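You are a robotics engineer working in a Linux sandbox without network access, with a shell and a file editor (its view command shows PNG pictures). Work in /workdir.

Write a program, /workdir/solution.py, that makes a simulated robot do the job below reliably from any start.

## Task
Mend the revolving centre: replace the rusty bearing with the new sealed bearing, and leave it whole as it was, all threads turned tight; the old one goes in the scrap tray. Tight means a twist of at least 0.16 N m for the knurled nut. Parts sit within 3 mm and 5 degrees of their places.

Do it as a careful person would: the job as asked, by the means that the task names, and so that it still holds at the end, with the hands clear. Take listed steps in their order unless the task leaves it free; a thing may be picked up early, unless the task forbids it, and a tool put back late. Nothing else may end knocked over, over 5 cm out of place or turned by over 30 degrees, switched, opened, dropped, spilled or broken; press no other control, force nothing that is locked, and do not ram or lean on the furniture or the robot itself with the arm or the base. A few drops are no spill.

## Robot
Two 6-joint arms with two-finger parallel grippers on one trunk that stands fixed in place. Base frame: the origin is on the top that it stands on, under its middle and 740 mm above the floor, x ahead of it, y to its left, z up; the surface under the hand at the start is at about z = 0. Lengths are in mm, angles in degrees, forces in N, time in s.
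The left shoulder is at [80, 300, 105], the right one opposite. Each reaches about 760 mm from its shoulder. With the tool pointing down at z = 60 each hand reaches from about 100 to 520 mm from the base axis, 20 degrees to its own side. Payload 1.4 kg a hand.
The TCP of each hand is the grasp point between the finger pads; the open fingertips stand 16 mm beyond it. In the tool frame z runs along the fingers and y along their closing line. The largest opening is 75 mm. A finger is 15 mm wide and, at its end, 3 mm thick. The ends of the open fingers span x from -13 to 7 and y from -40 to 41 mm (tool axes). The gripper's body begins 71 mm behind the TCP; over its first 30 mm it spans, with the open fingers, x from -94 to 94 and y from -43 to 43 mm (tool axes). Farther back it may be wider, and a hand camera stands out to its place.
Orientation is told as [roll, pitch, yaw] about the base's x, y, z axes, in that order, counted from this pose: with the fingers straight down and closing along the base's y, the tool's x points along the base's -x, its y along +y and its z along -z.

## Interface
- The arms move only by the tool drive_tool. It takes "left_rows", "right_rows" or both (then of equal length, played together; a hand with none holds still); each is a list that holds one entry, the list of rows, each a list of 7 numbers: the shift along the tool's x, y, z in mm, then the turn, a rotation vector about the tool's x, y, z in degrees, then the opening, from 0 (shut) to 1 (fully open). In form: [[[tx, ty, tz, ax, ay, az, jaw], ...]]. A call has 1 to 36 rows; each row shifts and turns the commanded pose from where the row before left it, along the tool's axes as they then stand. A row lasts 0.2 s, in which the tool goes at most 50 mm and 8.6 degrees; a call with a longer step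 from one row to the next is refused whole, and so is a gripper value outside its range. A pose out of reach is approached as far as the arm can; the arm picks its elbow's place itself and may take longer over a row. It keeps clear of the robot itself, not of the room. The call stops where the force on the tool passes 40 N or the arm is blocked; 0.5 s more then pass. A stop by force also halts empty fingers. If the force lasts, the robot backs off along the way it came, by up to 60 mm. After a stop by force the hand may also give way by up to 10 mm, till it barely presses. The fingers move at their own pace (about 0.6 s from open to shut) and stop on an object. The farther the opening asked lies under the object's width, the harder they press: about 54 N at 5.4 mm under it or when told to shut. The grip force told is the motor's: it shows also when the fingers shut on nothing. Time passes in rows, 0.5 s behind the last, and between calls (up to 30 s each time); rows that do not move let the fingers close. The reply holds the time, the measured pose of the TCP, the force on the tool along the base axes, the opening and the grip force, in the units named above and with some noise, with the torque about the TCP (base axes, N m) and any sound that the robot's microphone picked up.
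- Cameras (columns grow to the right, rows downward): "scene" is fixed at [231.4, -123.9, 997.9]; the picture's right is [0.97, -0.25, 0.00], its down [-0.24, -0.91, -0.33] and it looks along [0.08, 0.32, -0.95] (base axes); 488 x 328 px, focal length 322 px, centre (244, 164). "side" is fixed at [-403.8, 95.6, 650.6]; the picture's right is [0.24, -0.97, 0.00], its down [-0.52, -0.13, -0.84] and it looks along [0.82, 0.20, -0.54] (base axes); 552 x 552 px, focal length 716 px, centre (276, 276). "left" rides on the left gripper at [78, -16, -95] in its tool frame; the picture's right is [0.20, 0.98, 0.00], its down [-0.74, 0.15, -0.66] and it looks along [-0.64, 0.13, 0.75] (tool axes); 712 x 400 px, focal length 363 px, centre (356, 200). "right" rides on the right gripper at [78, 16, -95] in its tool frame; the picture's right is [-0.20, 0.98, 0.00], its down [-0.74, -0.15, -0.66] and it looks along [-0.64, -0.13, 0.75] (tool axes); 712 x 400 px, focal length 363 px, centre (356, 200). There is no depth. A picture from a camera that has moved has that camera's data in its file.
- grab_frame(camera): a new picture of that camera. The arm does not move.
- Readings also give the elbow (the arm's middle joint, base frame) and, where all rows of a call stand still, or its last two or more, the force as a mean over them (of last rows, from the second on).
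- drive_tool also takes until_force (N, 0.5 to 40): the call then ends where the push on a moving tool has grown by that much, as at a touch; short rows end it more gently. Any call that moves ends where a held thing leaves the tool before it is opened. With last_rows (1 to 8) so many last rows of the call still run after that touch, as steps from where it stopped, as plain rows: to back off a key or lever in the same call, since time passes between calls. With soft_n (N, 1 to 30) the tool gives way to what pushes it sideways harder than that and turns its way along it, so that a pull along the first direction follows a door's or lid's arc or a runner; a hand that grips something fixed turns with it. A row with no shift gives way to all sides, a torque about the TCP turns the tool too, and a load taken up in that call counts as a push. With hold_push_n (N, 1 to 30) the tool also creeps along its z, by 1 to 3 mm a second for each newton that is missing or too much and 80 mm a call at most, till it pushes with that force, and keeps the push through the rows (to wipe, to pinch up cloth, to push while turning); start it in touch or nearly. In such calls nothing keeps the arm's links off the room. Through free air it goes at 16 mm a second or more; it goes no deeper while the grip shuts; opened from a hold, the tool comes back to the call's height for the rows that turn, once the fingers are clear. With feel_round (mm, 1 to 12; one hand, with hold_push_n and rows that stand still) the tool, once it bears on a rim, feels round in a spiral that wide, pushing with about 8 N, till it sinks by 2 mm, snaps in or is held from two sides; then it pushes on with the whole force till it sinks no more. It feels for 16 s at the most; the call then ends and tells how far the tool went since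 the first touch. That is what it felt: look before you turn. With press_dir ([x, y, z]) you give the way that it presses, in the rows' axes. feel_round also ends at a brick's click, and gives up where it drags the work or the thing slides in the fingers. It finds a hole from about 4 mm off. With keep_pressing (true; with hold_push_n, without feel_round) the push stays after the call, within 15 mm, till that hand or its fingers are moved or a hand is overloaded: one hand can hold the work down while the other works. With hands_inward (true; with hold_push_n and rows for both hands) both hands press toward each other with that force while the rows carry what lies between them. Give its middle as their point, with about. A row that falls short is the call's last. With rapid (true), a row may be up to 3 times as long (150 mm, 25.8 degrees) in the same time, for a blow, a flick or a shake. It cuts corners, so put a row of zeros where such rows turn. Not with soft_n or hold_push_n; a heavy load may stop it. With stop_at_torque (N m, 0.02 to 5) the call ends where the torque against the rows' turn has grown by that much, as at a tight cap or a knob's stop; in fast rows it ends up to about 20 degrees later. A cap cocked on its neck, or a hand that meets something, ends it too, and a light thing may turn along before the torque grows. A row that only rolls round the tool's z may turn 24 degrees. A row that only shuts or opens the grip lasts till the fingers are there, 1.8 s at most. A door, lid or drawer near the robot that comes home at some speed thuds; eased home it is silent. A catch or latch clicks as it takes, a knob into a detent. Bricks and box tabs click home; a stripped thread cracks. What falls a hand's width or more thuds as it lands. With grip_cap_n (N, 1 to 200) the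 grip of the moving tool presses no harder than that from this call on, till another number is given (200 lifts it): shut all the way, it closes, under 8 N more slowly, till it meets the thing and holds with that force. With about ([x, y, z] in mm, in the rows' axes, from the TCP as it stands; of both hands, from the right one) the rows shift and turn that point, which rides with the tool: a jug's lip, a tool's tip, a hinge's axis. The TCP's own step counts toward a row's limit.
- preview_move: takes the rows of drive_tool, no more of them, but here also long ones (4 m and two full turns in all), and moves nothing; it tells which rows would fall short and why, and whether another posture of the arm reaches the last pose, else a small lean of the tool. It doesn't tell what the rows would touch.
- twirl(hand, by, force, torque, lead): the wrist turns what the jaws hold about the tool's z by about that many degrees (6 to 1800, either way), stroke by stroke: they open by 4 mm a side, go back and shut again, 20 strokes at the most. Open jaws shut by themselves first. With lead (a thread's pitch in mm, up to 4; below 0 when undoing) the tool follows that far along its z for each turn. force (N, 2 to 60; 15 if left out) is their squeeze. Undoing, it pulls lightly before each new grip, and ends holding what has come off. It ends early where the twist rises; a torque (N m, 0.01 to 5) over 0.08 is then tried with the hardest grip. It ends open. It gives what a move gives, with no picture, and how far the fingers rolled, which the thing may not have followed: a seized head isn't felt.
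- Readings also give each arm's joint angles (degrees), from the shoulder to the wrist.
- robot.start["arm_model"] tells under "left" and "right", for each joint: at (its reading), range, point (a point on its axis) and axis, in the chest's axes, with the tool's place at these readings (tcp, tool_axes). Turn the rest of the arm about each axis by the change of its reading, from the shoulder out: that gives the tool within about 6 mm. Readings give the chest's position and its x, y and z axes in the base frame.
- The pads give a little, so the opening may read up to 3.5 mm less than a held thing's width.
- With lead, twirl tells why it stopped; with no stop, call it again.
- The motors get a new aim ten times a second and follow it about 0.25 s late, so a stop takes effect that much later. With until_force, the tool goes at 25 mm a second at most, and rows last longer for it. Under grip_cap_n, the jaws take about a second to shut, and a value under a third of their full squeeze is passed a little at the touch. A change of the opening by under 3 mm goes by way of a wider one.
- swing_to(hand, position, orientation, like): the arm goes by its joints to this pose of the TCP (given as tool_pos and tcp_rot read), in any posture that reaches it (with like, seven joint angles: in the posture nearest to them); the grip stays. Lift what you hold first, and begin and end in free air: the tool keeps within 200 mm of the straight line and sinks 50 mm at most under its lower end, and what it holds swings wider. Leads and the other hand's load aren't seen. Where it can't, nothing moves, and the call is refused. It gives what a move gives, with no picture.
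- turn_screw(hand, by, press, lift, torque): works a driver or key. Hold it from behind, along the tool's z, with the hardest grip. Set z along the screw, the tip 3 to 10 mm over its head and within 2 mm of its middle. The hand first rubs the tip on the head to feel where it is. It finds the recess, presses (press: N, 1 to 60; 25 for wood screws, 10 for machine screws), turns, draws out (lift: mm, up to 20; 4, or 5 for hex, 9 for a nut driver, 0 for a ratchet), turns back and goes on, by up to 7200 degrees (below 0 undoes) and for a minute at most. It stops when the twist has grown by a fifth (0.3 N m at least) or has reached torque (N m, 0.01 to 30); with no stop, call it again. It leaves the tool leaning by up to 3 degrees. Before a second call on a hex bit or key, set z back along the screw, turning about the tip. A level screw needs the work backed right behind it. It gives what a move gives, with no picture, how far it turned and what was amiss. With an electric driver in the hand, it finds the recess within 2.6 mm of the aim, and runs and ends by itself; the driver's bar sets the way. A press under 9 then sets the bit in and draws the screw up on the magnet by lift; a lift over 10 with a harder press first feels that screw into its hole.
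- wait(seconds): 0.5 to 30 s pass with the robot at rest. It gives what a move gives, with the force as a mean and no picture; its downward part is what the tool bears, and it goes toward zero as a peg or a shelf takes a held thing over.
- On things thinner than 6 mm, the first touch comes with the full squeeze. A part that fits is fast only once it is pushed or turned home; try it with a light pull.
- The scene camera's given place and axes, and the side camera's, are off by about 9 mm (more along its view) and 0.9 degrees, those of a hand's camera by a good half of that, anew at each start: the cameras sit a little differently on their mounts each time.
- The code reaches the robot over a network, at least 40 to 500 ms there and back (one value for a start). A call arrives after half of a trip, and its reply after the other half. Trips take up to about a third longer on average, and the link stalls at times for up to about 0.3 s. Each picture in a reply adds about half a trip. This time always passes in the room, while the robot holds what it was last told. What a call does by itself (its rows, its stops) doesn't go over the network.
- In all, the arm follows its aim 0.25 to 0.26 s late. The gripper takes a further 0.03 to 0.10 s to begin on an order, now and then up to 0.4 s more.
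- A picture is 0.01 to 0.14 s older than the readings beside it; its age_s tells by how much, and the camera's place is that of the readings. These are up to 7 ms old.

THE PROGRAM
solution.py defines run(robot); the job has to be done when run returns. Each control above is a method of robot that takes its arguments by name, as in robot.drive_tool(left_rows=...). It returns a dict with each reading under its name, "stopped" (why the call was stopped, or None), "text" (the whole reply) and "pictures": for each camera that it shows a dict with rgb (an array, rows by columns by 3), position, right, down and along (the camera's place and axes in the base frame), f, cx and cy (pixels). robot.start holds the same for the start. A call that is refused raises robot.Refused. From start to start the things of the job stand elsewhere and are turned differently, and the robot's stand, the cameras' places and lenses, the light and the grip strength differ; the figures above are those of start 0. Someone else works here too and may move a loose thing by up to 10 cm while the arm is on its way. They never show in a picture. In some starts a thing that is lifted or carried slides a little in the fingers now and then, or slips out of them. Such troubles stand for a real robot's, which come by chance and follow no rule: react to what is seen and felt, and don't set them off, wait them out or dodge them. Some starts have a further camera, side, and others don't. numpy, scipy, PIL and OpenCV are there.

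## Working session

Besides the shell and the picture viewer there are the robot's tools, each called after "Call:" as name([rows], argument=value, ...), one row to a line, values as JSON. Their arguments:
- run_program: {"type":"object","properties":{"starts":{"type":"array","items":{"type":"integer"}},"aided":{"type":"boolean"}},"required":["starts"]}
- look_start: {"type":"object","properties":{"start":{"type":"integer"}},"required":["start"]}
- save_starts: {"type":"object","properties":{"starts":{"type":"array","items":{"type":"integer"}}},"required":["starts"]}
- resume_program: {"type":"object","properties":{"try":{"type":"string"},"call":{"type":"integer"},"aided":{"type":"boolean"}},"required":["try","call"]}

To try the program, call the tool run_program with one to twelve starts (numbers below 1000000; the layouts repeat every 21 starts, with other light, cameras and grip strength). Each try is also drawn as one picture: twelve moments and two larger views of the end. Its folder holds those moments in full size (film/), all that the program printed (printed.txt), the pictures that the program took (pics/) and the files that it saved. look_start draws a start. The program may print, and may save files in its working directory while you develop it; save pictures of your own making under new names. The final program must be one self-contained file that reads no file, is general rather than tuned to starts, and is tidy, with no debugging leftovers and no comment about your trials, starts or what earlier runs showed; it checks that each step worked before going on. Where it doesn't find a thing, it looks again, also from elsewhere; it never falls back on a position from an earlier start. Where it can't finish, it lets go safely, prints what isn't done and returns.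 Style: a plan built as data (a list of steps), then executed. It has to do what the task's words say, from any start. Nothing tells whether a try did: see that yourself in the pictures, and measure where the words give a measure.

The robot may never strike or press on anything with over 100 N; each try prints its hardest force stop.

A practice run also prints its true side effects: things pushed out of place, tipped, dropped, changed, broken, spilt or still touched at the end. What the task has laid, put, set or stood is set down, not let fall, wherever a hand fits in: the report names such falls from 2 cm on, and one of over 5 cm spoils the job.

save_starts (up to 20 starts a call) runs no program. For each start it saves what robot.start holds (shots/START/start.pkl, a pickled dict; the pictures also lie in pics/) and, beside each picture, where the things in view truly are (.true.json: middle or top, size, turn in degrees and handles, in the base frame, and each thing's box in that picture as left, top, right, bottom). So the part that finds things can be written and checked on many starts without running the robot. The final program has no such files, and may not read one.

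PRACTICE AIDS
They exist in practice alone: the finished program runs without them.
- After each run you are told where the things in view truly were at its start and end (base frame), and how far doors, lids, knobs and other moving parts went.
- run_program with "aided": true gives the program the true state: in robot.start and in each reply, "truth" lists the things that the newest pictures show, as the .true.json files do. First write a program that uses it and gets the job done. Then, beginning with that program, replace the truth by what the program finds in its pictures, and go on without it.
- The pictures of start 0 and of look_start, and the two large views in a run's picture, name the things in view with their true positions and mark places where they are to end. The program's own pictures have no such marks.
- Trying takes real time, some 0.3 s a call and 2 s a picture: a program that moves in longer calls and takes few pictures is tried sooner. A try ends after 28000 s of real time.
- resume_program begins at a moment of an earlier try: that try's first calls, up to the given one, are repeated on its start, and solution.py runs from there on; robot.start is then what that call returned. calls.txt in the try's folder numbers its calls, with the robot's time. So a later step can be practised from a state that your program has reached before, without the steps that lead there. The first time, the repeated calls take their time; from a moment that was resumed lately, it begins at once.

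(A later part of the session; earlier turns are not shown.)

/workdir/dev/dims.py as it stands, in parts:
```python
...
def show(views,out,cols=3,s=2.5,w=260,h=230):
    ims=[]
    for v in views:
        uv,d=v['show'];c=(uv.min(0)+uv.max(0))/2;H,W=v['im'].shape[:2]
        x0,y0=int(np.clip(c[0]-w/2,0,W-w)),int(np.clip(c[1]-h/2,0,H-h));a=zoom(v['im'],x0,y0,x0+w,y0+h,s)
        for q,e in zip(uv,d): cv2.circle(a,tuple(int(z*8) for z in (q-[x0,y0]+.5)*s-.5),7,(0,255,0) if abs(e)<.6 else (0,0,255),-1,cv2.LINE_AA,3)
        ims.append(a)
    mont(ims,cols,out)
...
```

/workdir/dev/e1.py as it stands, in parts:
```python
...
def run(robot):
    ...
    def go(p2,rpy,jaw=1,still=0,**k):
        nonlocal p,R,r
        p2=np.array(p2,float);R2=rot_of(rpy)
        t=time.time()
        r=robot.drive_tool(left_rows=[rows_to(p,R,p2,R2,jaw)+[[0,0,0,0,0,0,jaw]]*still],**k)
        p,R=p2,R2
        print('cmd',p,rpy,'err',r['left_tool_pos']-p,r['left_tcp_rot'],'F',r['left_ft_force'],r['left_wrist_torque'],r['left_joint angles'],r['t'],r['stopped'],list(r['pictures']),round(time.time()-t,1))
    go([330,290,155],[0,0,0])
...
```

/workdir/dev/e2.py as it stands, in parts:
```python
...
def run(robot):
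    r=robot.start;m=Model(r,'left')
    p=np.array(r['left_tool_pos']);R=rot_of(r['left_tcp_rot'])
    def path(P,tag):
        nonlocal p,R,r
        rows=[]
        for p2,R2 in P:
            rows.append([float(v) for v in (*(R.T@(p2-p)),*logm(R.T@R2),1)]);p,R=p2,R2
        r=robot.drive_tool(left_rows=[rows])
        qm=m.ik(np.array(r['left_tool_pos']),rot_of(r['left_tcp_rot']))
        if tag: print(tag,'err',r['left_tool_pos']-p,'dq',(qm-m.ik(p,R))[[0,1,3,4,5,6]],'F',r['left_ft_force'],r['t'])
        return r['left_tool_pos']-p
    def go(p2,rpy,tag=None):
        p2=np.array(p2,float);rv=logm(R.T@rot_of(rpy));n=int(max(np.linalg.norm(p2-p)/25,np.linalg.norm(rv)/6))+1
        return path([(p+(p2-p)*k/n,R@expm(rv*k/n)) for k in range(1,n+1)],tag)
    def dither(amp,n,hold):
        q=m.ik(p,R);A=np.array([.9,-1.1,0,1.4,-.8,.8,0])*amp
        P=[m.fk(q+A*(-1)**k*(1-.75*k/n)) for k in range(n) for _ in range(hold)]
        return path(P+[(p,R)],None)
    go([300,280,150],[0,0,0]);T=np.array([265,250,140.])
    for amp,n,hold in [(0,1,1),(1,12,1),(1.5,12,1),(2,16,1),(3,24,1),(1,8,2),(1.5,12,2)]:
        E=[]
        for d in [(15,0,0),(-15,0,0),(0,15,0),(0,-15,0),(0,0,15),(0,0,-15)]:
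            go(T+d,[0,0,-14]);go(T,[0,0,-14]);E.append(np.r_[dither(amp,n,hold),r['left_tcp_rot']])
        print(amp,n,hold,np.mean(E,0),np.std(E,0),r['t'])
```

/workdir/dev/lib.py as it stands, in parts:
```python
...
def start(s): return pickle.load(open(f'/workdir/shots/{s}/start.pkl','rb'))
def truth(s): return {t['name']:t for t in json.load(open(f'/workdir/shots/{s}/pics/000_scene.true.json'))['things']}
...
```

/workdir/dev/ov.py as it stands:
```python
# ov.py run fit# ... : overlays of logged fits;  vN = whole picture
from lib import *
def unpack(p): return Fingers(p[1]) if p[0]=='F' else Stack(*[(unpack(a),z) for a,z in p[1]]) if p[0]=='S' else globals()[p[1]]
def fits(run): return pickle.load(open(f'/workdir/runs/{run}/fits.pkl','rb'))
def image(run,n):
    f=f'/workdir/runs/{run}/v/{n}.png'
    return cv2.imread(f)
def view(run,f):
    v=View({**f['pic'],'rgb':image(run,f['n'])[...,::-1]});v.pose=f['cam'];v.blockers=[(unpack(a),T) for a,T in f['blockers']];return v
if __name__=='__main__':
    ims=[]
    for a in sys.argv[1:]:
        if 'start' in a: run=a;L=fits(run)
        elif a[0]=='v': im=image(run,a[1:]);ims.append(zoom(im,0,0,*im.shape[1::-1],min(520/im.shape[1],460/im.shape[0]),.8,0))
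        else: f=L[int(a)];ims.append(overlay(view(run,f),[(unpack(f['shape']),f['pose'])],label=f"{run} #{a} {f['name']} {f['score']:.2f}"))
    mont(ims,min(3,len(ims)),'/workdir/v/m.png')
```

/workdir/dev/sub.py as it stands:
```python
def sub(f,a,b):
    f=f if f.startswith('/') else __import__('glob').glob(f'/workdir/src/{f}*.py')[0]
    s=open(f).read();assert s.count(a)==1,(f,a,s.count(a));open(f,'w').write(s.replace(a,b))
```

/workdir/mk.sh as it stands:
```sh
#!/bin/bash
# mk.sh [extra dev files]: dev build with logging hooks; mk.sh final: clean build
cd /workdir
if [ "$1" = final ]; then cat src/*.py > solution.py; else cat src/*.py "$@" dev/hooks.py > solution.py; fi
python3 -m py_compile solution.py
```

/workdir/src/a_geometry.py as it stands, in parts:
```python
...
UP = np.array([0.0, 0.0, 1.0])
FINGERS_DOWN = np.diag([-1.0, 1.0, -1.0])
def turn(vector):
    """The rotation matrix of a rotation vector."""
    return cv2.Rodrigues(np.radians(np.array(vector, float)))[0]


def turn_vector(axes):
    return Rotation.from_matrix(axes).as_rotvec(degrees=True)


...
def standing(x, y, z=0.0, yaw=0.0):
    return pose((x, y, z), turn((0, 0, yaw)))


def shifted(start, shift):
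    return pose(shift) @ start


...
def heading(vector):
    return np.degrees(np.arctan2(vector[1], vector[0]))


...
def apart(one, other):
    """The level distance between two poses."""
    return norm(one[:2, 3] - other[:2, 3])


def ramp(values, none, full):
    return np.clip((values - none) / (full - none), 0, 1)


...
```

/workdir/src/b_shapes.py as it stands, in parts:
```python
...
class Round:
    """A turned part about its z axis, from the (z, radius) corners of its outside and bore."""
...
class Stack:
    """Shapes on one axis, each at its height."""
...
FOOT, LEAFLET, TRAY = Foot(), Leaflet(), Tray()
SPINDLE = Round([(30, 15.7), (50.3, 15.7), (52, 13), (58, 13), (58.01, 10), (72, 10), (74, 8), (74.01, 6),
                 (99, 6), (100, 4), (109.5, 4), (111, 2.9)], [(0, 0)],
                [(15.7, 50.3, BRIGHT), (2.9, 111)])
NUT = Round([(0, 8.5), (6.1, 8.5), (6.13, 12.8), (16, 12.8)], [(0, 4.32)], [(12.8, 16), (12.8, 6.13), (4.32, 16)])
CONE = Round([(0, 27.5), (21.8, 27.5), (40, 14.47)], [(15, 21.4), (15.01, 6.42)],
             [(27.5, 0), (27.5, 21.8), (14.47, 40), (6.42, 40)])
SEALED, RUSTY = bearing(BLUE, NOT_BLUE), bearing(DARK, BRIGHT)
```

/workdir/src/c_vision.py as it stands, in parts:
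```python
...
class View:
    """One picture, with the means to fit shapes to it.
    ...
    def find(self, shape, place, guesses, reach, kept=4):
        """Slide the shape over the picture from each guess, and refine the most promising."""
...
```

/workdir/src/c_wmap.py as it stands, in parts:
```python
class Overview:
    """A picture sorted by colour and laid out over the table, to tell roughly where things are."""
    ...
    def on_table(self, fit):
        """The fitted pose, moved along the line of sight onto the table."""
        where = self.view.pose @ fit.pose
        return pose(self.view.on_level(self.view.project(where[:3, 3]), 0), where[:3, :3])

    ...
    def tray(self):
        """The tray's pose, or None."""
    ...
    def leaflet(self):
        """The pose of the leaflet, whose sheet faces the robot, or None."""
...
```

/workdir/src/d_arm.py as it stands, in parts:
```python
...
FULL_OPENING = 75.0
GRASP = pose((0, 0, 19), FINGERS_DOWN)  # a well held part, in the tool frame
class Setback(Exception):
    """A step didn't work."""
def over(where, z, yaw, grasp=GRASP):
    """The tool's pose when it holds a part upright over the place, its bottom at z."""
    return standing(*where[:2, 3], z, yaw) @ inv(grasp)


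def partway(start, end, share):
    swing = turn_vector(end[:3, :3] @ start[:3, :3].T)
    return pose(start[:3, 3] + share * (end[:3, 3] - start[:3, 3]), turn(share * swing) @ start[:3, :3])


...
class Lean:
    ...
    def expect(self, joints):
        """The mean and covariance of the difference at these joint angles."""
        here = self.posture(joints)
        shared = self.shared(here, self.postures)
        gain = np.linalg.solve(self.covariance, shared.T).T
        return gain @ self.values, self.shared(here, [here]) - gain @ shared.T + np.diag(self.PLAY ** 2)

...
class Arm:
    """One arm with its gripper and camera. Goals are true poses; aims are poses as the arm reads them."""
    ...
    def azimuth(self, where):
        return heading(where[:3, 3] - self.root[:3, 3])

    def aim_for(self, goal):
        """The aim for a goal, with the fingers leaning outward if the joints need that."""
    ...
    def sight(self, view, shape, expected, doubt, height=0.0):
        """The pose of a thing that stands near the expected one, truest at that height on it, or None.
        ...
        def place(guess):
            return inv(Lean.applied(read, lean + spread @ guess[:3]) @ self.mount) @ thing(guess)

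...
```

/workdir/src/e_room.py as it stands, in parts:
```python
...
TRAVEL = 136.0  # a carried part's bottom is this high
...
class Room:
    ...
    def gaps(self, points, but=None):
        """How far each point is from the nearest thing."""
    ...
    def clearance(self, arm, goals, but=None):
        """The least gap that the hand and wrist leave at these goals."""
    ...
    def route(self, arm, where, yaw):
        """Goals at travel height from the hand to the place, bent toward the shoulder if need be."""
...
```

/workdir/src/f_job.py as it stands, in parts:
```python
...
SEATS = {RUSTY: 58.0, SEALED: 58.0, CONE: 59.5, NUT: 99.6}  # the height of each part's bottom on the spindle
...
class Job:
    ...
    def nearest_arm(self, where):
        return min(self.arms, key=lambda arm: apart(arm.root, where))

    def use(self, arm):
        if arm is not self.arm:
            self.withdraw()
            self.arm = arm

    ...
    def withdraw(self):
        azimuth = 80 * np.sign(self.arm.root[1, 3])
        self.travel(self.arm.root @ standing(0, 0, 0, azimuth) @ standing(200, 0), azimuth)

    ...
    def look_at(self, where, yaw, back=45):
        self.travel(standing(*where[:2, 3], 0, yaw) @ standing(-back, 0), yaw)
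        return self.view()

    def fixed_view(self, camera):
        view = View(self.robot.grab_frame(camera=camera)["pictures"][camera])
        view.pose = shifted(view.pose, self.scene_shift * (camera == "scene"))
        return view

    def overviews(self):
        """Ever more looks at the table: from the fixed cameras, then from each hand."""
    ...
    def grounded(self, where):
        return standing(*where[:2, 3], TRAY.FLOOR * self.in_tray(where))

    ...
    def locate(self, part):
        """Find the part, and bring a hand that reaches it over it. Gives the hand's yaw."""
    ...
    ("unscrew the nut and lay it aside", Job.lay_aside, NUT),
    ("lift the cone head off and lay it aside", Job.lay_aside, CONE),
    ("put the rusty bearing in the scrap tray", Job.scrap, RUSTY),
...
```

View /workdir/v/m.png

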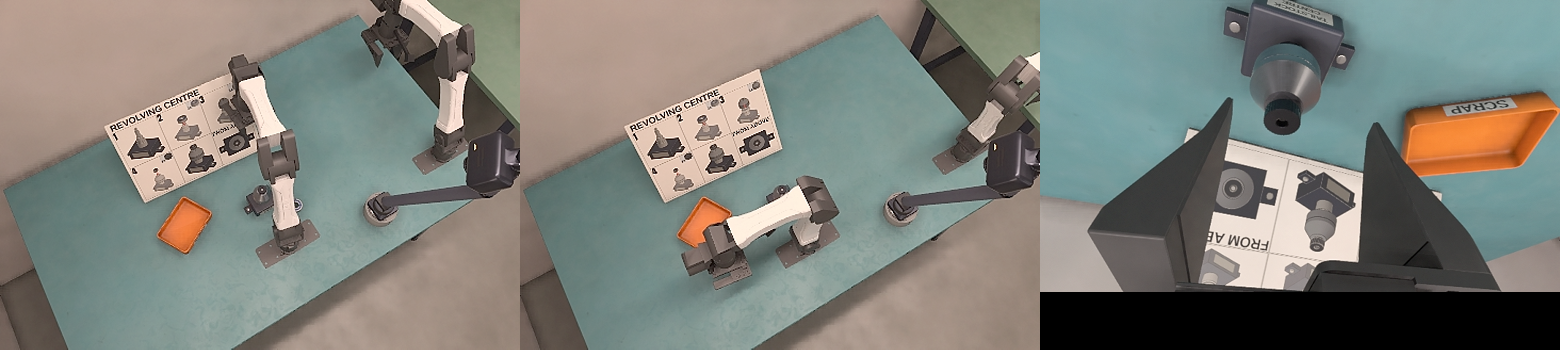

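```bash
cd /workdir/dev && python3 - <<'E'
from sub import sub
sub('d_','''    def follow(self, aims, **options):
        """Drive through the aims, a row each."""
        for first in range(0, len(aims), 36):
            chunk = aims[first:first + 36]
            steps = [inv(start) @ end for start, end in zip([self.aim] + chunk, chunk)]
            rows = [np.r_[step[:3, 3], turn_vector(step[:3, :3]), self.opening / FULL_OPENING].tolist()
                    for step in steps]
            self.reply = self.robot.drive_tool(**{f"{self.side}_rows": [rows]}, **options)
            self.aim = self.read_pose if self.reply["stopped"] else chunk[-1]
            if self.reply["stopped"]:
                raise Setback(self.reply["stopped"])
''','''    def rows(self, aims):
        steps = [inv(start) @ end for start, end in zip([self.aim] + aims, aims)]
        rows = [np.r_[step[:3, 3], turn_vector(step[:3, :3]), self.opening / FULL_OPENING].tolist() for step in steps]
        return {f"{self.side}_rows": [rows]}

    def reaches(self, goals, margin):
        """Whether the arm keeps clear of the robot's body through the goals, and that far round the last."""
        aims = [self.aim_for(goal) for goal in goals]
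        aims += [shifted(aims[-1], turn(yaw * UP) @ (margin, 0, -5)) for yaw in range(0, 360, 60)]
        return "fall short" not in self.robot.preview_move(**self.rows(aims))["text"]

    def follow(self, aims, **options):
        """Drive through the aims, a row each."""
        for first in range(0, len(aims), 36):
            chunk = aims[first:first + 36]
            self.reply = self.robot.drive_tool(**self.rows(chunk), **options)
            if self.reply["stopped"] or "out of reach" in self.reply["text"]:
                self.aim = self.read_pose
                raise Setback(self.reply["stopped"] or "the arm falls short")
            self.aim = chunk[-1]
''')
sub('e_','''        """The yaw at which the hand has most room on its way down to the place."""
        def merit(turned):
            goals = [over(where, z, arm.azimuth(where) + turned) for z in np.linspace(where[2, 3], TRAVEL, 4)]
            return min(self.clearance(arm, goals, but), 28) - 0.03 * abs(turned)

        turned = max(range(-90, 91, 15), key=merit)
        if merit(turned) < -3:
            raise Setback("there is no room for the hand")
        return arm.azimuth(where) + turned
''','''        """The yaw at which the hand has most room on its way down to the place."""
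        options = []
        for turned in range(-90, 91, 15):
            yaw = arm.azimuth(where) + turned
            descent = [over(where, z, yaw) for z in np.linspace(TRAVEL, where[2, 3], 4)]
            options.append((min(self.clearance(arm, descent, but), 28) - 0.03 * abs(turned), yaw, descent))
        approach = self.route(arm, where, arm.azimuth(where))
        for margin in (14, 6):
            for merit, yaw, descent in sorted(options, reverse=True):
                if merit > -3 and arm.reaches(approach + descent, margin):
                    return yaw
        raise Setback("there is no room for the hand")
''')
sub('e_','SHOULDER = Round([(0, 58), (150, 58)]','SHOULDER = Round([(0, 58), (45, 58)]')
sub('e_','nearest = min(150, apart(start, arm.root), apart(where, arm.root))','nearest = np.clip(min(apart(start, arm.root), apart(where, arm.root)), 118, 150)')
sub('f_','''WHOLE = Stack((FOOT, 0), (CONE, SEATS[CONE]), (NUT, SEATS[NUT]))
''','''HEAD = Stack((CONE, SEATS[CONE]), (NUT, SEATS[NUT]))
WHOLE = Stack((FOOT, 0), (HEAD, 0))
''')
sub('f_','standing(170, 0)','standing(125, 0)')
sub('f_','''        self.note_things(Overview(View(self.robot.start["pictures"]["scene"])))
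        for self.arm in self.arms:
            self.withdraw()
        scene = Overview(self.fixed_view("scene"))
        self.note_things(scene)
        for overview in chain([scene], self.overviews()):
            for merit, lead in overview.candidates(FOOT, WHOLE, range(-90, 90, 15), 24)[:2]:
                if merit > 0.3 and self.room.gaps(lead[:3, 3] + 5 * UP) > 0 and self.find_centre(lead):
                    if overview is scene:
                        self.scene_shift = self.places[FOOT][:3, 3] - lead[:3, 3]
                        scene.view.pose = shifted(scene.view.pose, self.scene_shift)
                        self.note_things(scene)
                    return
        raise Setback("the centre isn't found")

    def note_things(self, overview):
        bearings = [where for merit, where in overview.candidates(SEALED, SEALED) if merit > 0.25]
        found = {LEAFLET: overview.leaflet(), TRAY: overview.tray(), SEALED: next(iter(bearings), None)}
        self.places.update({thing: where for thing, where in found.items() if where is not None})

    def find_centre(self, where):
        self.use(self.nearest_arm(where))
        for back, doubt in ((45, 20), (20, 5)):
            where = self.arm.sight(self.look_at(where, self.arm.azimuth(where), back), WHOLE, where, doubt)
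            if where is None:
                return False
        self.places.update({part: shifted(where, SEATS.get(part, 0) * UP) for part in (FOOT, SPINDLE, RUSTY, CONE, NUT)})
        return True
''','''        scenes = [Overview(View(self.robot.start["pictures"]["scene"]))]
        self.note_things(scenes)
        for self.arm in self.arms:
            self.withdraw()
        scenes.append(Overview(self.fixed_view("scene")))
        self.note_things(scenes)
        for overview in chain(scenes, self.overviews()):
            for merit, lead in overview.candidates(FOOT, WHOLE, range(-90, 90, 15), 24)[:2]:
                if merit < 0.3 or self.room.gaps(lead[:3, 3] + 5 * UP) < 0 or (centre := self.find_centre(lead)) is None:
                    continue
                if overview in scenes:
                    self.scene_shift = (centre - lead)[:3, 3]
                for thing, where in self.places.items():
                    self.places[thing] = shifted(where, self.scene_shift)
                for part in (FOOT, SPINDLE, RUSTY, CONE, NUT):
                    self.places[part] = shifted(centre, SEATS.get(part, 0) * UP)
                return
        raise Setback("the centre isn't found")

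    def note_things(self, scenes):
        """Note the likeliest place of each thing that the pictures show."""
        sightings = {LEAFLET: [scene.leaflet() for scene in scenes], TRAY: [scene.tray() for scene in scenes],
                     SEALED: [candidate for scene in scenes for candidate in scene.candidates(SEALED, SEALED)]}
        for thing, candidates in sightings.items():
            merit, where = max(candidates, key=lambda candidate: candidate[0], default=(0, None))
            if merit > 0.22:
                self.places[thing] = where

    def find_centre(self, lead):
        """The centre's pose near the lead, or None: first its round head, then how its foot is turned, then both."""
        self.use(self.nearest_arm(lead))
        view = self.look_at(lead, self.arm.azimuth(lead))
        if (where := self.arm.sight(view, HEAD, lead, 20)) is None:
            return None
        seen = inv(view.pose) @ where
        view.blockers.append((HEAD, seen))
        fit = view.find(FOOT, lambda guess: seen @ standing(*guess * (4, 4, 4, 180)),
                        np.outer(range(-90, 90, 6), (0, 0, 0, 1 / 180)), 15)
        if fit.score < 0.4:
            return None
        where = where @ standing(0, 0, 0, 180 * fit.guess[3])
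        return self.arm.sight(self.look_at(where, self.arm.azimuth(where), 20), WHOLE, where, 5)
''')
sub('f_','''            if (found := overview.tray()) is not None:
                self.places[TRAY] = found
''','''            merit, found = overview.tray()
            if merit > 0.22:
                self.places[TRAY] = found
''')
sub('c_w','''        """The tray's pose, or None."""''','''        """The likeliest pose of the tray, with its merit."""''')
sub('c_w','return standing(*best) if merit > 0.2 else None','return merit, standing(*best)')
sub('c_w','''"""The pose of the leaflet, whose sheet faces the robot, or None."""''','''"""The likeliest pose of the leaflet, whose sheet faces the robot, with its merit."""''')
sub('c_w','return self.on_table(fit) if fit.score > 0.25 else None','return fit.score, self.on_table(fit)')
E
cat > d8.py <<'E'
from ov import *
for run in ('012_start0','012_start1','012_start12'):
    L=fits(run);s=int(run.split('start')[1])
    class R: start=start(s)
    for f in [f for f in L if f['name']=='FOOT+CONE+NUT']:
      for off in ((0,0),(20,-20),(-25,10)):
        a=Arm(R,'left');v=view(run,f);a.mount=f['mount']
        a.reply={'left_tool_pos':f['read'][:3,3],'left_tcp_rot':Rotation.from_matrix(f['read'][:3,:3]@FINGERS_DOWN).as_euler('xyz',degrees=True),'left_joint angles':f['joints']}
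        t=time.time();lead=standing(*np.add(truth(s)['cone head']['centre'][:2],off),0,37)
        where=a.sight(v,HEAD,lead,20)
        if where is None: print(run,None);continue
        seen=inv(v.pose)@where;v.blockers.append((HEAD,seen))
        fit=v.find(FOOT,lambda g:seen@standing(*g*(4,4,4,180)),np.outer(range(-90,90,6),(0,0,0,1/180)),15)
        print(run,where[:3,3],a.lean.expect(a.joints)[0],round(fit.score,2),fit.guess,heading((where@standing(0,0,0,180*fit.guess[3]))[:3,0]).round(),round(time.time()-t,1))
E
python3 d8.py
```

```text
012_start0 [289.59 124.43   0.  ] [ 3.55 -1.74  3.12] 0.7 [ 0.02 -0.16  0.06  0.05] 45.0 2.3
012_start0 [289.63 124.39   0.  ] [ 3.52 -1.76  3.11] 0.69 [ 0.01 -0.17  0.07  0.05] 45.0 2.0
012_start0 [289.57 124.44   0.  ] [ 3.56 -1.73  3.12] 0.7 [ 0.02 -0.16  0.06  0.05] 45.0 2.1
012_start0 [288.27 125.51   0.  ] [ 4.22 -1.41  2.81] 0.79 [-0.    0.04  0.03  0.04] 45.0 2.2
012_start0 [288.28 125.5    0.  ] [ 4.22 -1.42  2.82] 0.79 [-0.    0.04  0.03  0.04] 45.0 2.1
012_start0 [288.26 125.51   0.  ] [ 4.23 -1.4   2.8 ] 0.79 [-0.    0.04  0.03  0.04] 45.0 2.1
012_start1 [364.57 205.68   0.  ] [ 1.6  -0.85  2.81] 0.81 [-0.04 -0.02  0.14  0.08] 51.0 2.1
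012_start1 [364.58 205.67   0.  ] [ 1.59 -0.86  2.82] 0.81 [-0.05 -0.03  0.14  0.08] 51.0 2.0
012_start1 [364.55 205.69   0.  ] [ 1.61 -0.84  2.81] 0.81 [-0.04 -0.02  0.13  0.08] 51.0 2.0
012_start1 [364.58 203.35   0.  ] [ 1.94 -0.47  3.08] 0.77 [-0.06  0.01  0.08  0.08] 51.0 2.0
012_start1 [364.59 203.35   0.  ] [ 1.94 -0.47  3.09] 0.77 [-0.06  0.01  0.09  0.08] 51.0 2.0
012_start1 [364.56 203.35   0.  ] [ 1.94 -0.46  3.08] 0.77 [-0.06  0.01  0.08  0.08] 51.0 1.9
012_start12 [214.85 299.26   0.  ] [-0.25 -3.84  2.97] 0.84 [ 0.04 -0.05  0.    0.28] 88.0 1.8
012_start12 [214.86 299.25   0.  ] [-0.25 -3.85  2.98] 0.85 [ 0.04 -0.05  0.    0.28] 88.0 1.8
012_start12 [214.84 299.26   0.  ] [-0.24 -3.84  2.98] 0.84 [ 0.04 -0.05  0.    0.28] 88.0 1.8
012_start12 [214.71 299.77   0.  ] [-0.3  -3.72  1.22] 0.81 [0.01 0.01 0.04 0.28] 88.0 1.8
012_start12 [214.72 299.77   0.  ] [-0.3  -3.73  1.23] 0.81 [0.01 0.01 0.05 0.28] 88.0 1.8
012_start12 [214.7  299.77   0.  ] [-0.29 -3.71  1.22] 0.81 [0.01 0.02 0.04 0.28] 88.0 1.8
```

```bash
cd /workdir/dev && python3 - <<'E'
from sub import sub
sub('f_','''                if merit < 0.3 or self.room.gaps(lead[:3, 3] + 5 * UP) < 0 or (centre := self.find_centre(lead)) is None:
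                    continue
''','''                likely = merit > 0.3 and self.room.gaps(lead[:3, 3] + 5 * UP, SEALED) > 0
                if not likely or (centre := self.find_centre(lead)) is None:
                    continue
''')
sub('f_','''        if not self.held:
            self.locate(part)
''','''        if self.mounted(part):
            self.locate(part)
''')
sub('f_','''            self.places[self.held] = self.grounded(self.arm.tool @ GRASP)
''','''            here = self.arm.tool @ GRASP
            over_spindle = apart(here, self.places[FOOT]) < 10
            self.places[self.held] = self.seat(self.held) if over_spindle else self.grounded(here)
''')
sub('f_','''    def mounted(self, part):''','''    def seat(self, part):
        return shifted(self.places[FOOT], SEATS[part] * UP)

    def mounted(self, part):''')
sub('f_','''        yield shifted(self.places[FOOT], SEATS[part] * UP)
''','''        yield self.seat(part)
''')
sub('d_','''            if trial:
                self.aim = partway(aim, self.read_pose, 0.5 + 0.5 * ramp(miss, 1, 4))
            if miss < tolerance and norm(turn_vector((inv(aim) @ self.read_pose)[:3, :3])) < 3 or trial == 3:
                return
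''','''            if trial == 3 and miss > tolerance + 3:
                raise Setback("the hand doesn't get there")
            if trial:
                self.aim = partway(aim, self.read_pose, 0.5 + 0.5 * ramp(miss, 1, 4))
            if miss < tolerance and norm(turn_vector((inv(aim) @ self.read_pose)[:3, :3])) < 3 or trial == 3:
                return
''')
E
cd .. && ./mk.sh && cat > dev/sum.sh <<'E'
#!/bin/bash
# sum.sh NNN : one-screen summary of the runs
for d in /workdir/runs/$1_*; do echo "== $(basename $d) done $(grep -c '^Done' $d/printed.txt) $(grep '^cpu' $d/printed.txt)"; grep -nE "^(Setback|Looking|Not|Trace)|\{'" $d/printed.txt | cut -c1-${2:-210} | head -${3:-8}; done
E
chmod +x dev/sum.sh
```

```text
(no output)
```

Call:
run_program(starts=[3,12,8,13,9,14], aided=true)

```text
start 3: the program ran to its end; ended at 1257 s after 544 calls; force stops 0; side effects: none; picture: runs/016_start3/film.png
truly, at the start (base frame, mm): sealed bearing middle [123.0, -179.0, 8.0], turned 45.0 degrees; cone head middle [265.0, 50.0, 79.0], turned -90.0 degrees; knurled nut middle [265.0, 50.0, 108.0], turned -90.0 degrees; scrap top [261.0, 283.0, 4.0], turned -59.0 degrees; scrap tray middle [261.0, 283.0, 15.0], turned -59.0 degrees; leaflet middle [515.0, -34.0, 133.0], turned -100.0 degrees
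truly, at the end (base frame, mm): sealed bearing middle [265.0, 50.0, 66.0], turned -27.0 degrees; cone head middle [265.0, 50.0, 79.0], turned -90.0 degrees; knurled nut middle [265.0, 50.0, 108.0], turned -25.0 degrees; rusty bearing middle [263.0, 288.0, 12.0], turned -45.0 degrees; scrap top [261.0, 283.0, 4.0], turned -59.0 degrees; scrap tray middle [261.0, 283.0, 15.0], turned -59.0 degrees

start 12: the program ran to its end; ended at 1030 s after 487 calls; force stops 0; side effects: none; picture: runs/016_start12/film.png
truly, at the start (base frame, mm): sealed bearing middle [149.0, 217.0, 8.0], turned 159.0 degrees; cone head middle [215.0, 300.0, 79.0], turned -90.0 degrees; knurled nut middle [215.0, 300.0, 108.0], turned -90.0 degrees; scrap top [267.0, 547.0, 4.0], turned -60.0 degrees; leaflet middle [484.0, 408.0, 133.0], turned -94.0 degrees; scrap tray middle [267.0, 547.0, 15.0], turned -60.0 degrees
truly, at the end (base frame, mm): sealed bearing middle [215.0, 300.0, 66.0], turned 168.0 degrees; cone head middle [215.0, 300.0, 79.0], turned -91.0 degrees; knurled nut middle [215.0, 300.0, 108.0], turned 59.0 degrees; rusty bearing middle [273.0, 550.0, 12.0], turned -42.0 degrees; scrap top [267.0, 547.0, 4.0], turned -60.0 degrees; scrap tray middle [267.0, 547.0, 15.0], turned -60.0 degrees; leaflet middle [484.0, 408.0, 133.0], turned -94.0 degrees; red tape gun middle [189.0, -906.0, 29.0], turned 10.0 degrees

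start 8: the program ran to its end; ended at 920 s after 389 calls; force stops 0; side effects: none; picture: runs/016_start8/film.png
truly, at the start (base frame, mm): sealed bearing middle [87.0, 52.0, 8.0], turned -157.0 degrees; cone head middle [265.0, 250.0, 79.0], turned -90.0 degrees; knurled nut middle [265.0, 250.0, 108.0], turned -90.0 degrees; scrap top [151.0, 469.0, 4.0], turned -78.0 degrees; leaflet middle [553.0, 243.0, 133.0], turned -87.0 degrees; scrap tray middle [151.0, 469.0, 15.0], turned -78.0 degrees
truly, at the end (base frame, mm): sealed bearing middle [87.0, 52.0, 8.0], turned -157.0 degrees; cone head middle [348.0, 136.0, 20.0], turned -106.0 degrees; knurled nut middle [180.0, 138.0, 8.0], turned -88.0 degrees; rusty bearing middle [155.0, 469.0, 12.0], turned -14.0 degrees; scrap top [150.0, 470.0, 4.0], turned -78.0 degrees; scrap tray middle [150.0, 470.0, 15.0], turned -78.0 degrees

start 13: the program ran to its end; ended at 1176 s after 476 calls; force stops 0; side effects: none; picture: runs/016_start13/film.png
truly, at the start (base frame, mm): sealed bearing middle [196.0, 122.0, 8.0], turned -56.0 degrees; cone head middle [293.0, 131.0, 79.0], turned -135.0 degrees; knurled nut middle [293.0, 131.0, 108.0], turned -135.0 degrees; scrap top [534.0, 289.0, 4.0], turned -140.0 degrees; scrap tray middle [534.0, 289.0, 15.0], turned -140.0 degrees; leaflet middle [547.0, -21.0, 133.0], turned -147.0 degrees
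truly, at the end (base frame, mm): sealed bearing middle [294.0, 131.0, 66.0], turned 51.0 degrees; cone head middle [294.0, 131.0, 79.0], turned -102.0 degrees; knurled nut middle [293.0, 131.0, 108.0], turned 9.0 degrees; rusty bearing middle [539.0, 286.0, 12.0], turned -100.0 degrees; scrap top [534.0, 289.0, 4.0], turned -140.0 degrees

start 9: the program ran to its end; ended at 1167 s after 497 calls; force stops 0; side effects: none; picture: runs/016_start9/film.png
truly, at the start (base frame, mm): sealed bearing middle [124.0, 56.0, 8.0], turned 125.0 degrees; cone head middle [215.0, 300.0, 79.0], turned -90.0 degrees; knurled nut middle [215.0, 300.0, 108.0], turned -90.0 degrees; scrap top [201.0, 588.0, 4.0], turned -80.0 degrees; leaflet middle [449.0, 311.0, 133.0], turned -92.0 degrees; scrap tray middle [201.0, 588.0, 15.0], turned -80.0 degrees
truly, at the end (base frame, mm): sealed bearing middle [215.0, 300.0, 66.0], turned -161.0 degrees; cone head middle [215.0, 300.0, 79.0], turned 174.0 degrees; knurled nut middle [215.0, 300.0, 108.0], turned 43.0 degrees; rusty bearing middle [205.0, 590.0, 12.0], turned -60.0 degrees; scrap top [201.0, 588.0, 4.0], turned -80.0 degrees; scrap tray middle [201.0, 588.0, 15.0], turned -80.0 degrees; leaflet middle [449.0, 311.0, 133.0], turned -92.0 degrees; red tape gun middle [189.0, -906.0, 29.0], turned 10.0 degrees

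start 14: the program ran to its end; ended at 1082 s after 485 calls; force stops 0; side effects: none; picture: runs/016_start14/film.png
truly, at the start (base frame, mm): sealed bearing middle [335.0, 0.0, 8.0], turned -134.0 degrees; cone head middle [265.0, 250.0, 79.0], turned -90.0 degrees; knurled nut middle [265.0, 250.0, 108.0], turned -90.0 degrees; scrap top [288.0, 488.0, 4.0], turned -72.0 degrees; leaflet middle [518.0, 157.0, 133.0], turned -80.0 degrees; scrap tray middle [288.0, 488.0, 15.0], turned -72.0 degrees
truly, at the end (base frame, mm): sealed bearing middle [265.0, 250.0, 66.0], turned -97.0 degrees; cone head middle [265.0, 250.0, 79.0], turned -90.0 degrees; knurled nut middle [265.0, 250.0, 108.0], turned 47.0 degrees; rusty bearing middle [288.0, 496.0, 12.0], turned -39.0 degrees; scrap top [282.0, 494.0, 4.0], turned -72.0 degrees; scrap tray middle [282.0, 494.0, 15.0], turned -72.0 degrees
```

```bash
cd /workdir && dev/sum.sh 016
```

```text
== 016_start12 done 10 cpu 108 views 78
== 016_start13 done 10 cpu 114 views 83
355:Setback in 'put the cone head back': the part isn't where it was.
361:Looking further: the part isn't where it was.
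== 016_start14 done 10 cpu 106 views 81
299:  c197 t513 l rise<take 11 [336.4   9.4 101.7] [ -0.8  -4.5 -46.3] F [ 0.2 -0.6  2.3] Tz -0.01 w 0.2 1.1 {'stopped': 'stopped in row 10 (left hand): the held thing left the tool; the commanded pose is now t
300:Setback in 'fit the sealed bearing': stopped in row 10 (left hand): the held thing left the tool; the commanded pose is now the measured one.
== 016_start3 done 10 cpu 126 views 93
340:Looking further: there is no free way.
345:Looking further: the part isn't where it was.
348:Looking further: there is no free way.
483:Setback in 'put the nut on its thread': the part isn't where it was.
489:Looking further: the part isn't where it was.
== 016_start8 done 5 cpu 185 views 131
278:Looking further: there is no free way.
283:Looking further: the part isn't where it was.
286:Looking further: there is no free way.
291:Looking further: the part isn't where it was.
293:Looking further: there is no free way.
298:Looking further: there is no free way.
322:Looking further: the part isn't where it was.
327:Looking further: the part isn't where it was.
== 016_start9 done 10 cpu 109 views 88
256:  c163 t458 l ease<take 33 [214.9 301.4 103.2] [0.9 1.5 0.8] F [ 0.8 -0.7  1.3] Tz -0.04 w 11.8 30.6 {'stopped': 'stopped in row 15 (left hand): the held thing left the tool; the commanded pose is now the m
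257:Setback in 'put the rusty bearing in the scrap tray': stopped in row 15 (left hand): the held thing left the tool; the commanded pose is now the measured one.
277:  c176 t493 l travel<look_at 17 [188.7 458.6 152.8] [ 1.4  1.1 51.1] F [1.3 2.2 1.3] Tz -0.02 w 13.8 0.1 {'stopped': 'stopped in row 14 (left hand): the held thing left the tool; the commanded pose is now t
278:Setback in 'put the rusty bearing in the scrap tray': stopped in row 14 (left hand): the held thing left the tool; the commanded pose is now the measured one.
286:Looking further: the part isn't where it was.
291:Looking further: the part isn't where it was.
```

```bash
cd /workdir && p(){ echo "-- $1"; sed -n "$2p" runs/$1/printed.txt | cut -c1-${3:-150}; }; p 016_start9 250,325
```

```text
-- 016_start9
    fit#52 v32 see RUSTY 0.77 g [ 0.1 -0.4  0. ] z 57.7
  c160 t450 l settle<close_on 18 [215.2 301.7  76.1] [0.9 1.2 0.7] F [-0.4  0.6  0.9] Tz 0.0 w 74.5 0.1 
    fit#53 v33 sight FOOT+SPINDLE 0.79 g [-0.2  0.2  0.3  0.1 -0.3 -0. ] 
    sight [215.1 301.1   0. ] grasp at [215.2 301.6  58.2] lean [-1.  -1.1  1.1]
    fit#54 v33 see RUSTY 0.72 g [ 0.1 -0.4 -0. ] z 57.7
  c162 t454 l shut<close_on 4 [215.5 301.2  76. ] [0.9 1.1 0.6] F [-0.4  0.6 -0.1] Tz -0.05 w 41.2 32.6 
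  c163 t458 l ease<take 33 [214.9 301.4 103.2] [0.9 1.5 0.8] F [ 0.8 -0.7  1.3] Tz -0.04 w 11.8 30.6 {'stopped': 'stopped in row 15 (left hand): the h
Setback in 'put the rusty bearing in the scrap tray': stopped in row 15 (left hand): the held thing left the tool; the commanded pose is now the measu
  c164 t459 l open<recover 3 [215.  301.3 103.1] [0.9 1.5 0.8] F [-1.  -0.5  2. ] Tz -0.01 w 11.8 30.7 
  c165 t461 l open<recover 3 [214.9 301.3 103.2] [0.9 1.5 0.8] F [-0.7 -0.3  0.1] Tz -0.01 w 31.7 0.0 
  c166 t463 l rise<travel 5 [214.7 301.1 148.8] [0.9 1.3 0.6] F [-1.  0. -2.] Tz -0.03 w 31.7 0.0 
  c167 t464 l travel<look_at 4 [199.7 300.9 154.5] [ 0.9 -0.7  0.5] F [1.5 0.1 2.8] Tz 0.03 w 75.1 0.0 
      TRUE rusty bearing [215.0, 300.0, 66.0] 0 -94.0
    fit#55 v34 sight FOOT+SPINDLE 0.85 g [-0.3  0.6 -0.1  0.3  0.1 -0. ] 
    sight [215.9 301.4   0. ] grasp at [200.3 300.9 136.8] lean [-1.  -1.1  1.3]
    fit#56 v34 see RUSTY 0.78 g [ 0.1 -0.1 -0. ] z 57.7
  c169 t467 l travel<take 4 [210.7 301.  150.4] [0.9 2.3 0.5] F [-2.6  1.3 -2.2] Tz -0.04 w 75.1 0.0 
  c170 t472 l settle<close_on 18 [215.6 301.  108.5] [1.  1.5 0.4] F [-1.  -0.5 -0.6] Tz -0.01 w 75.1 0.1 
    fit#57 v35 sight FOOT+SPINDLE 0.86 g [-0.2  0.2  0.2 -0.5  0.2  0. ] 
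    sight [215.  301.8   0. ] grasp at [215.5 301.   90.7] lean [-1.  -1.2  1.2]
    fit#58 v35 see RUSTY 0.78 g [ 0.1 -0.3 -0. ] z 57.6
  c172 t478 l settle<close_on 18 [215.3 301.9  75.9] [1.  1.1 0.7] F [-0.4 -0.6 -1.5] Tz 0.0 w 75.1 0.1 
    fit#59 v36 sight FOOT+SPINDLE 0.80 g [ 0.1  0.2  0.4 -0.  -0.1  0. ] 
    sight [214.9 301.7   0. ] grasp at [215.3 301.9  58.1] lean [-1.  -1.1  1.2]
    fit#60 v36 see RUSTY 0.74 g [ 0.1 -0.   0. ] z 57.7
  c174 t482 l shut<close_on 4 [215.3 301.4  75.9] [1.  1.1 0.5] F [ 0.8 -0.7  0.3] Tz 0.03 w 41.2 36.7 
  c175 t489 l ease<take 33 [217.3 301.9 150.8] [1.  1.  0.5] F [-0.2 -0.1 -2. ] Tz 0.03 w 41.2 35.6 
  c176 t493 l travel<look_at 17 [188.7 458.6 152.8] [ 1.4  1.1 51.1] F [1.3 2.2 1.3] Tz -0.02 w 13.8 0.1 {'stopped': 'stopped in row 14 (left hand): t
Setback in 'put the rusty bearing in the scrap tray': stopped in row 14 (left hand): the held thing left the tool; the commanded pose is now the measu
  c177 t494 l open<recover 3 [188.4 458.1 152.6] [ 1.5  1.1 51.1] F [1.5 2.4 1.3] Tz 0.0 w 0.0 0.0 
  c178 t496 l open<recover 3 [188.2 458.2 152.5] [ 1.5  1.1 51.2] F [2.4 1.5 1.9] Tz 0.01 w 34.2 0.1 
      TRUE rusty bearing [300.0, 360.0, 8.0] 0 -34.0
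    best_yaw   110.96
  c180 t499 l travel<look_at 9 [203.3 417.1 155.2] [  0.8  -1.1 109. ] F [1.6 1.7 2.4] Tz 0.01 w 74.7 0.0 
    fit#61 v37 sight RUSTY 0.19 g [-0.8 -0.1 -0.5 -0.9  4.6 -0. ] 
    sight None grasp at [203.4 417.2 138. ] lean [-0.4 -1.5  1.8]
Looking further: the part isn't where it was.
  c182 t505 l travel<look_at 16 [195.  298.1 155. ] [ 1.  -0.2  1.5] F [1.4 0.3 2.1] Tz 0.01 w 74.7 0.0 
    fit#62 v38 sight FOOT+SPINDLE 0.81 g [-0.1 -0.2  0.4  0.2 -0.2  0.1] 
    sight [215.3 301.3   0. ] grasp at [195.4 298.1 137.4] lean [-1.  -1.1  1.4]
    fit#63 v38 see RUSTY 0.14 g [-0.2 -0.2 -0.1] z 56.4
Looking further: the part isn't where it was.
  c184 t511 l travel<withdraw 17 [ 91.7 488.3 153.1] [ 1.5  1.5 80. ] F [ 0.2 -2.  -1.4] Tz 0.01 w 74.7 0.0 
    candidates v39 RUSTY ((0.58 [301.1 362.7   0. ]@59) (0.20 [228.8 659.8   0. ]@-8) (0.18 [248.2 542.2   0. ]@0))
    best_yaw   89.57
  c187 t517 l travel<look_at 19 [291.3 312.9 151.9] [ 2.1 -0.5 88.2] F [-2.5  0.1 -2.3] Tz -0.01 w 74.7 0.0 
    fit#64 v40 sight RUSTY 0.91 g [-0.2 -0.1  1.3  0.  -0.2  0. ] 
    sight [301.1 359.7   0. ] grasp at [291.1 312.8 136.4] lean [-1.  -1.4  3.5]
    best_yaw   88.89
  c190 t521 l travel<take 5 [293.7 350.8 150.8] [ 2.2 -0.4 89.5] F [-3.  -2.  -3.1] Tz 0.05 w 74.7 0.0 
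  c191 t526 l settle<close_on 21 [296.8 355.8  69.6] [ 1.8 -0.7 89. ] F [-2.  -0.8 -0.2] Tz 0.06 w 74.7 0.0 
    fit#65 v41 sight RUSTY 0.86 g [-0.6 -0.3  1.  -0.1  0.1  0. ] 
    sight [300.3 360.2   0. ] grasp at [296.7 355.7  54.1] lean [-1.  -1.4  3.5]
  c193 t531 l settle<close_on 18 [300.1 359.7  36.3] [ 1.4 -1.  88.9] F [-1.8  0.  -0.9] Tz 0.02 w 74.7 0.0 
    fit#66 v42 sight RUSTY 0.85 g [-0.6  0.1  0.4 -0.  -0.1 -0. ] 
    sight [300.3 359.9   0. ] grasp at [300.1 359.7  20.7] lean [-1.1 -1.3  3.4]
  c195 t537 l settle<close_on 17 [301.9 359.6  16.4] [ 1.2 -1.1 88.7] F [ 0.  -0.2 -0.8] Tz -0.01 w 74.7 0.0 
    fit#67 v43 sight RUSTY 0.85 g [-0.3  0.1  0.5 -0.   0.2 -0. ] 
    sight [300.2 360.3   0. ] grasp at [301.9 359.6   1. ] lean [-1.2 -1.2  3.6]
  c197 t542 l settle<close_on 16 [300.1 360.7  15.8] [ 1.3 -1.2 88.9] F [1.  0.  0.2] Tz 0.02 w 74.7 0.1 
  c198 t545 l shut<close_on 4 [300.1 360.7  15.8] [ 1.3 -1.2 88.9] F [ 0.9 -0.9 -0.2] Tz 0.01 w 41.3 32.9 
  c199 t548 l rise<take 12 [300.2 360.7 141.2] [ 2.2 -0.8 88.9] F [ 0.2  0.1 -3.1] Tz -0.01 w 41.3 32.4 
  c200 t553 l travel<withdraw 19 [ 92.1 493.4 150.5] [ 1.6  1.  80.6] F [-0.2 -3.9 -3.4] Tz 0.06 w 41.3 32.9 
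      TRUE rusty bearing [91.0, 494.0, 140.0] 1 -43.0
    tray v44  (0.81 [204. 597.   0.]@102)
  c202 t556 l travel<look_at 6 [170.7 531.7 150.5] [ 1.5  0.8 64. ] F [-1.2 -1.4 -2.7] Tz -0.02 w 41.3 31.8 
      TRUE rusty bearing [169.0, 533.0, 140.0] 0 -59.0
    fit#68 v45 view RUSTY 0.81 g [ 0.1  0.4  0.4  0.2 -0. ] held [ 0.3  0.2 20. ] [ 0.2 -0.1 -0. ]
    tray v45  (0.30 [204. 588.   0.]@102)
    best_yaw   63.44
  c205 t559 l travel<set_down 5 [201.3 587.9 150.4] [ 1.5 -1.2 63.4] F [-2.7 -4.3 -3.5] Tz -0.05 w 41.3 32.2 
  c206 t562 l set_down<scrap 7 [202.5 589.8  67.7] [ 1.4 -0.4 63.4] F [0.6 0.4 0.7] Tz -0.01 w 41.3 32.6 
      TRUE rusty bearing [201.0, 593.0, 58.0] 1 -59.0
    fit#69 v46 view RUSTY 0.79 g [ 0.2  0.4  0.3  0.1 -0. ] held [ 0.5  0.3 19.8] [ 0.1 -0.2  0. ]
  c208 t565 l set_down<scrap 5 [203.2 590.6  40.4] [ 1.4 -0.5 63.3] F [-1.   1.8  0.5] Tz 0.0 w 41.3 32.7 
  c209 t566 l ease<lower 2 [203.9 588.6  38.4] [ 1.4 -0.3 63. ] F [-1.1 -1.5 -0.7] Tz -0.01 w 41.3 32.2 
```

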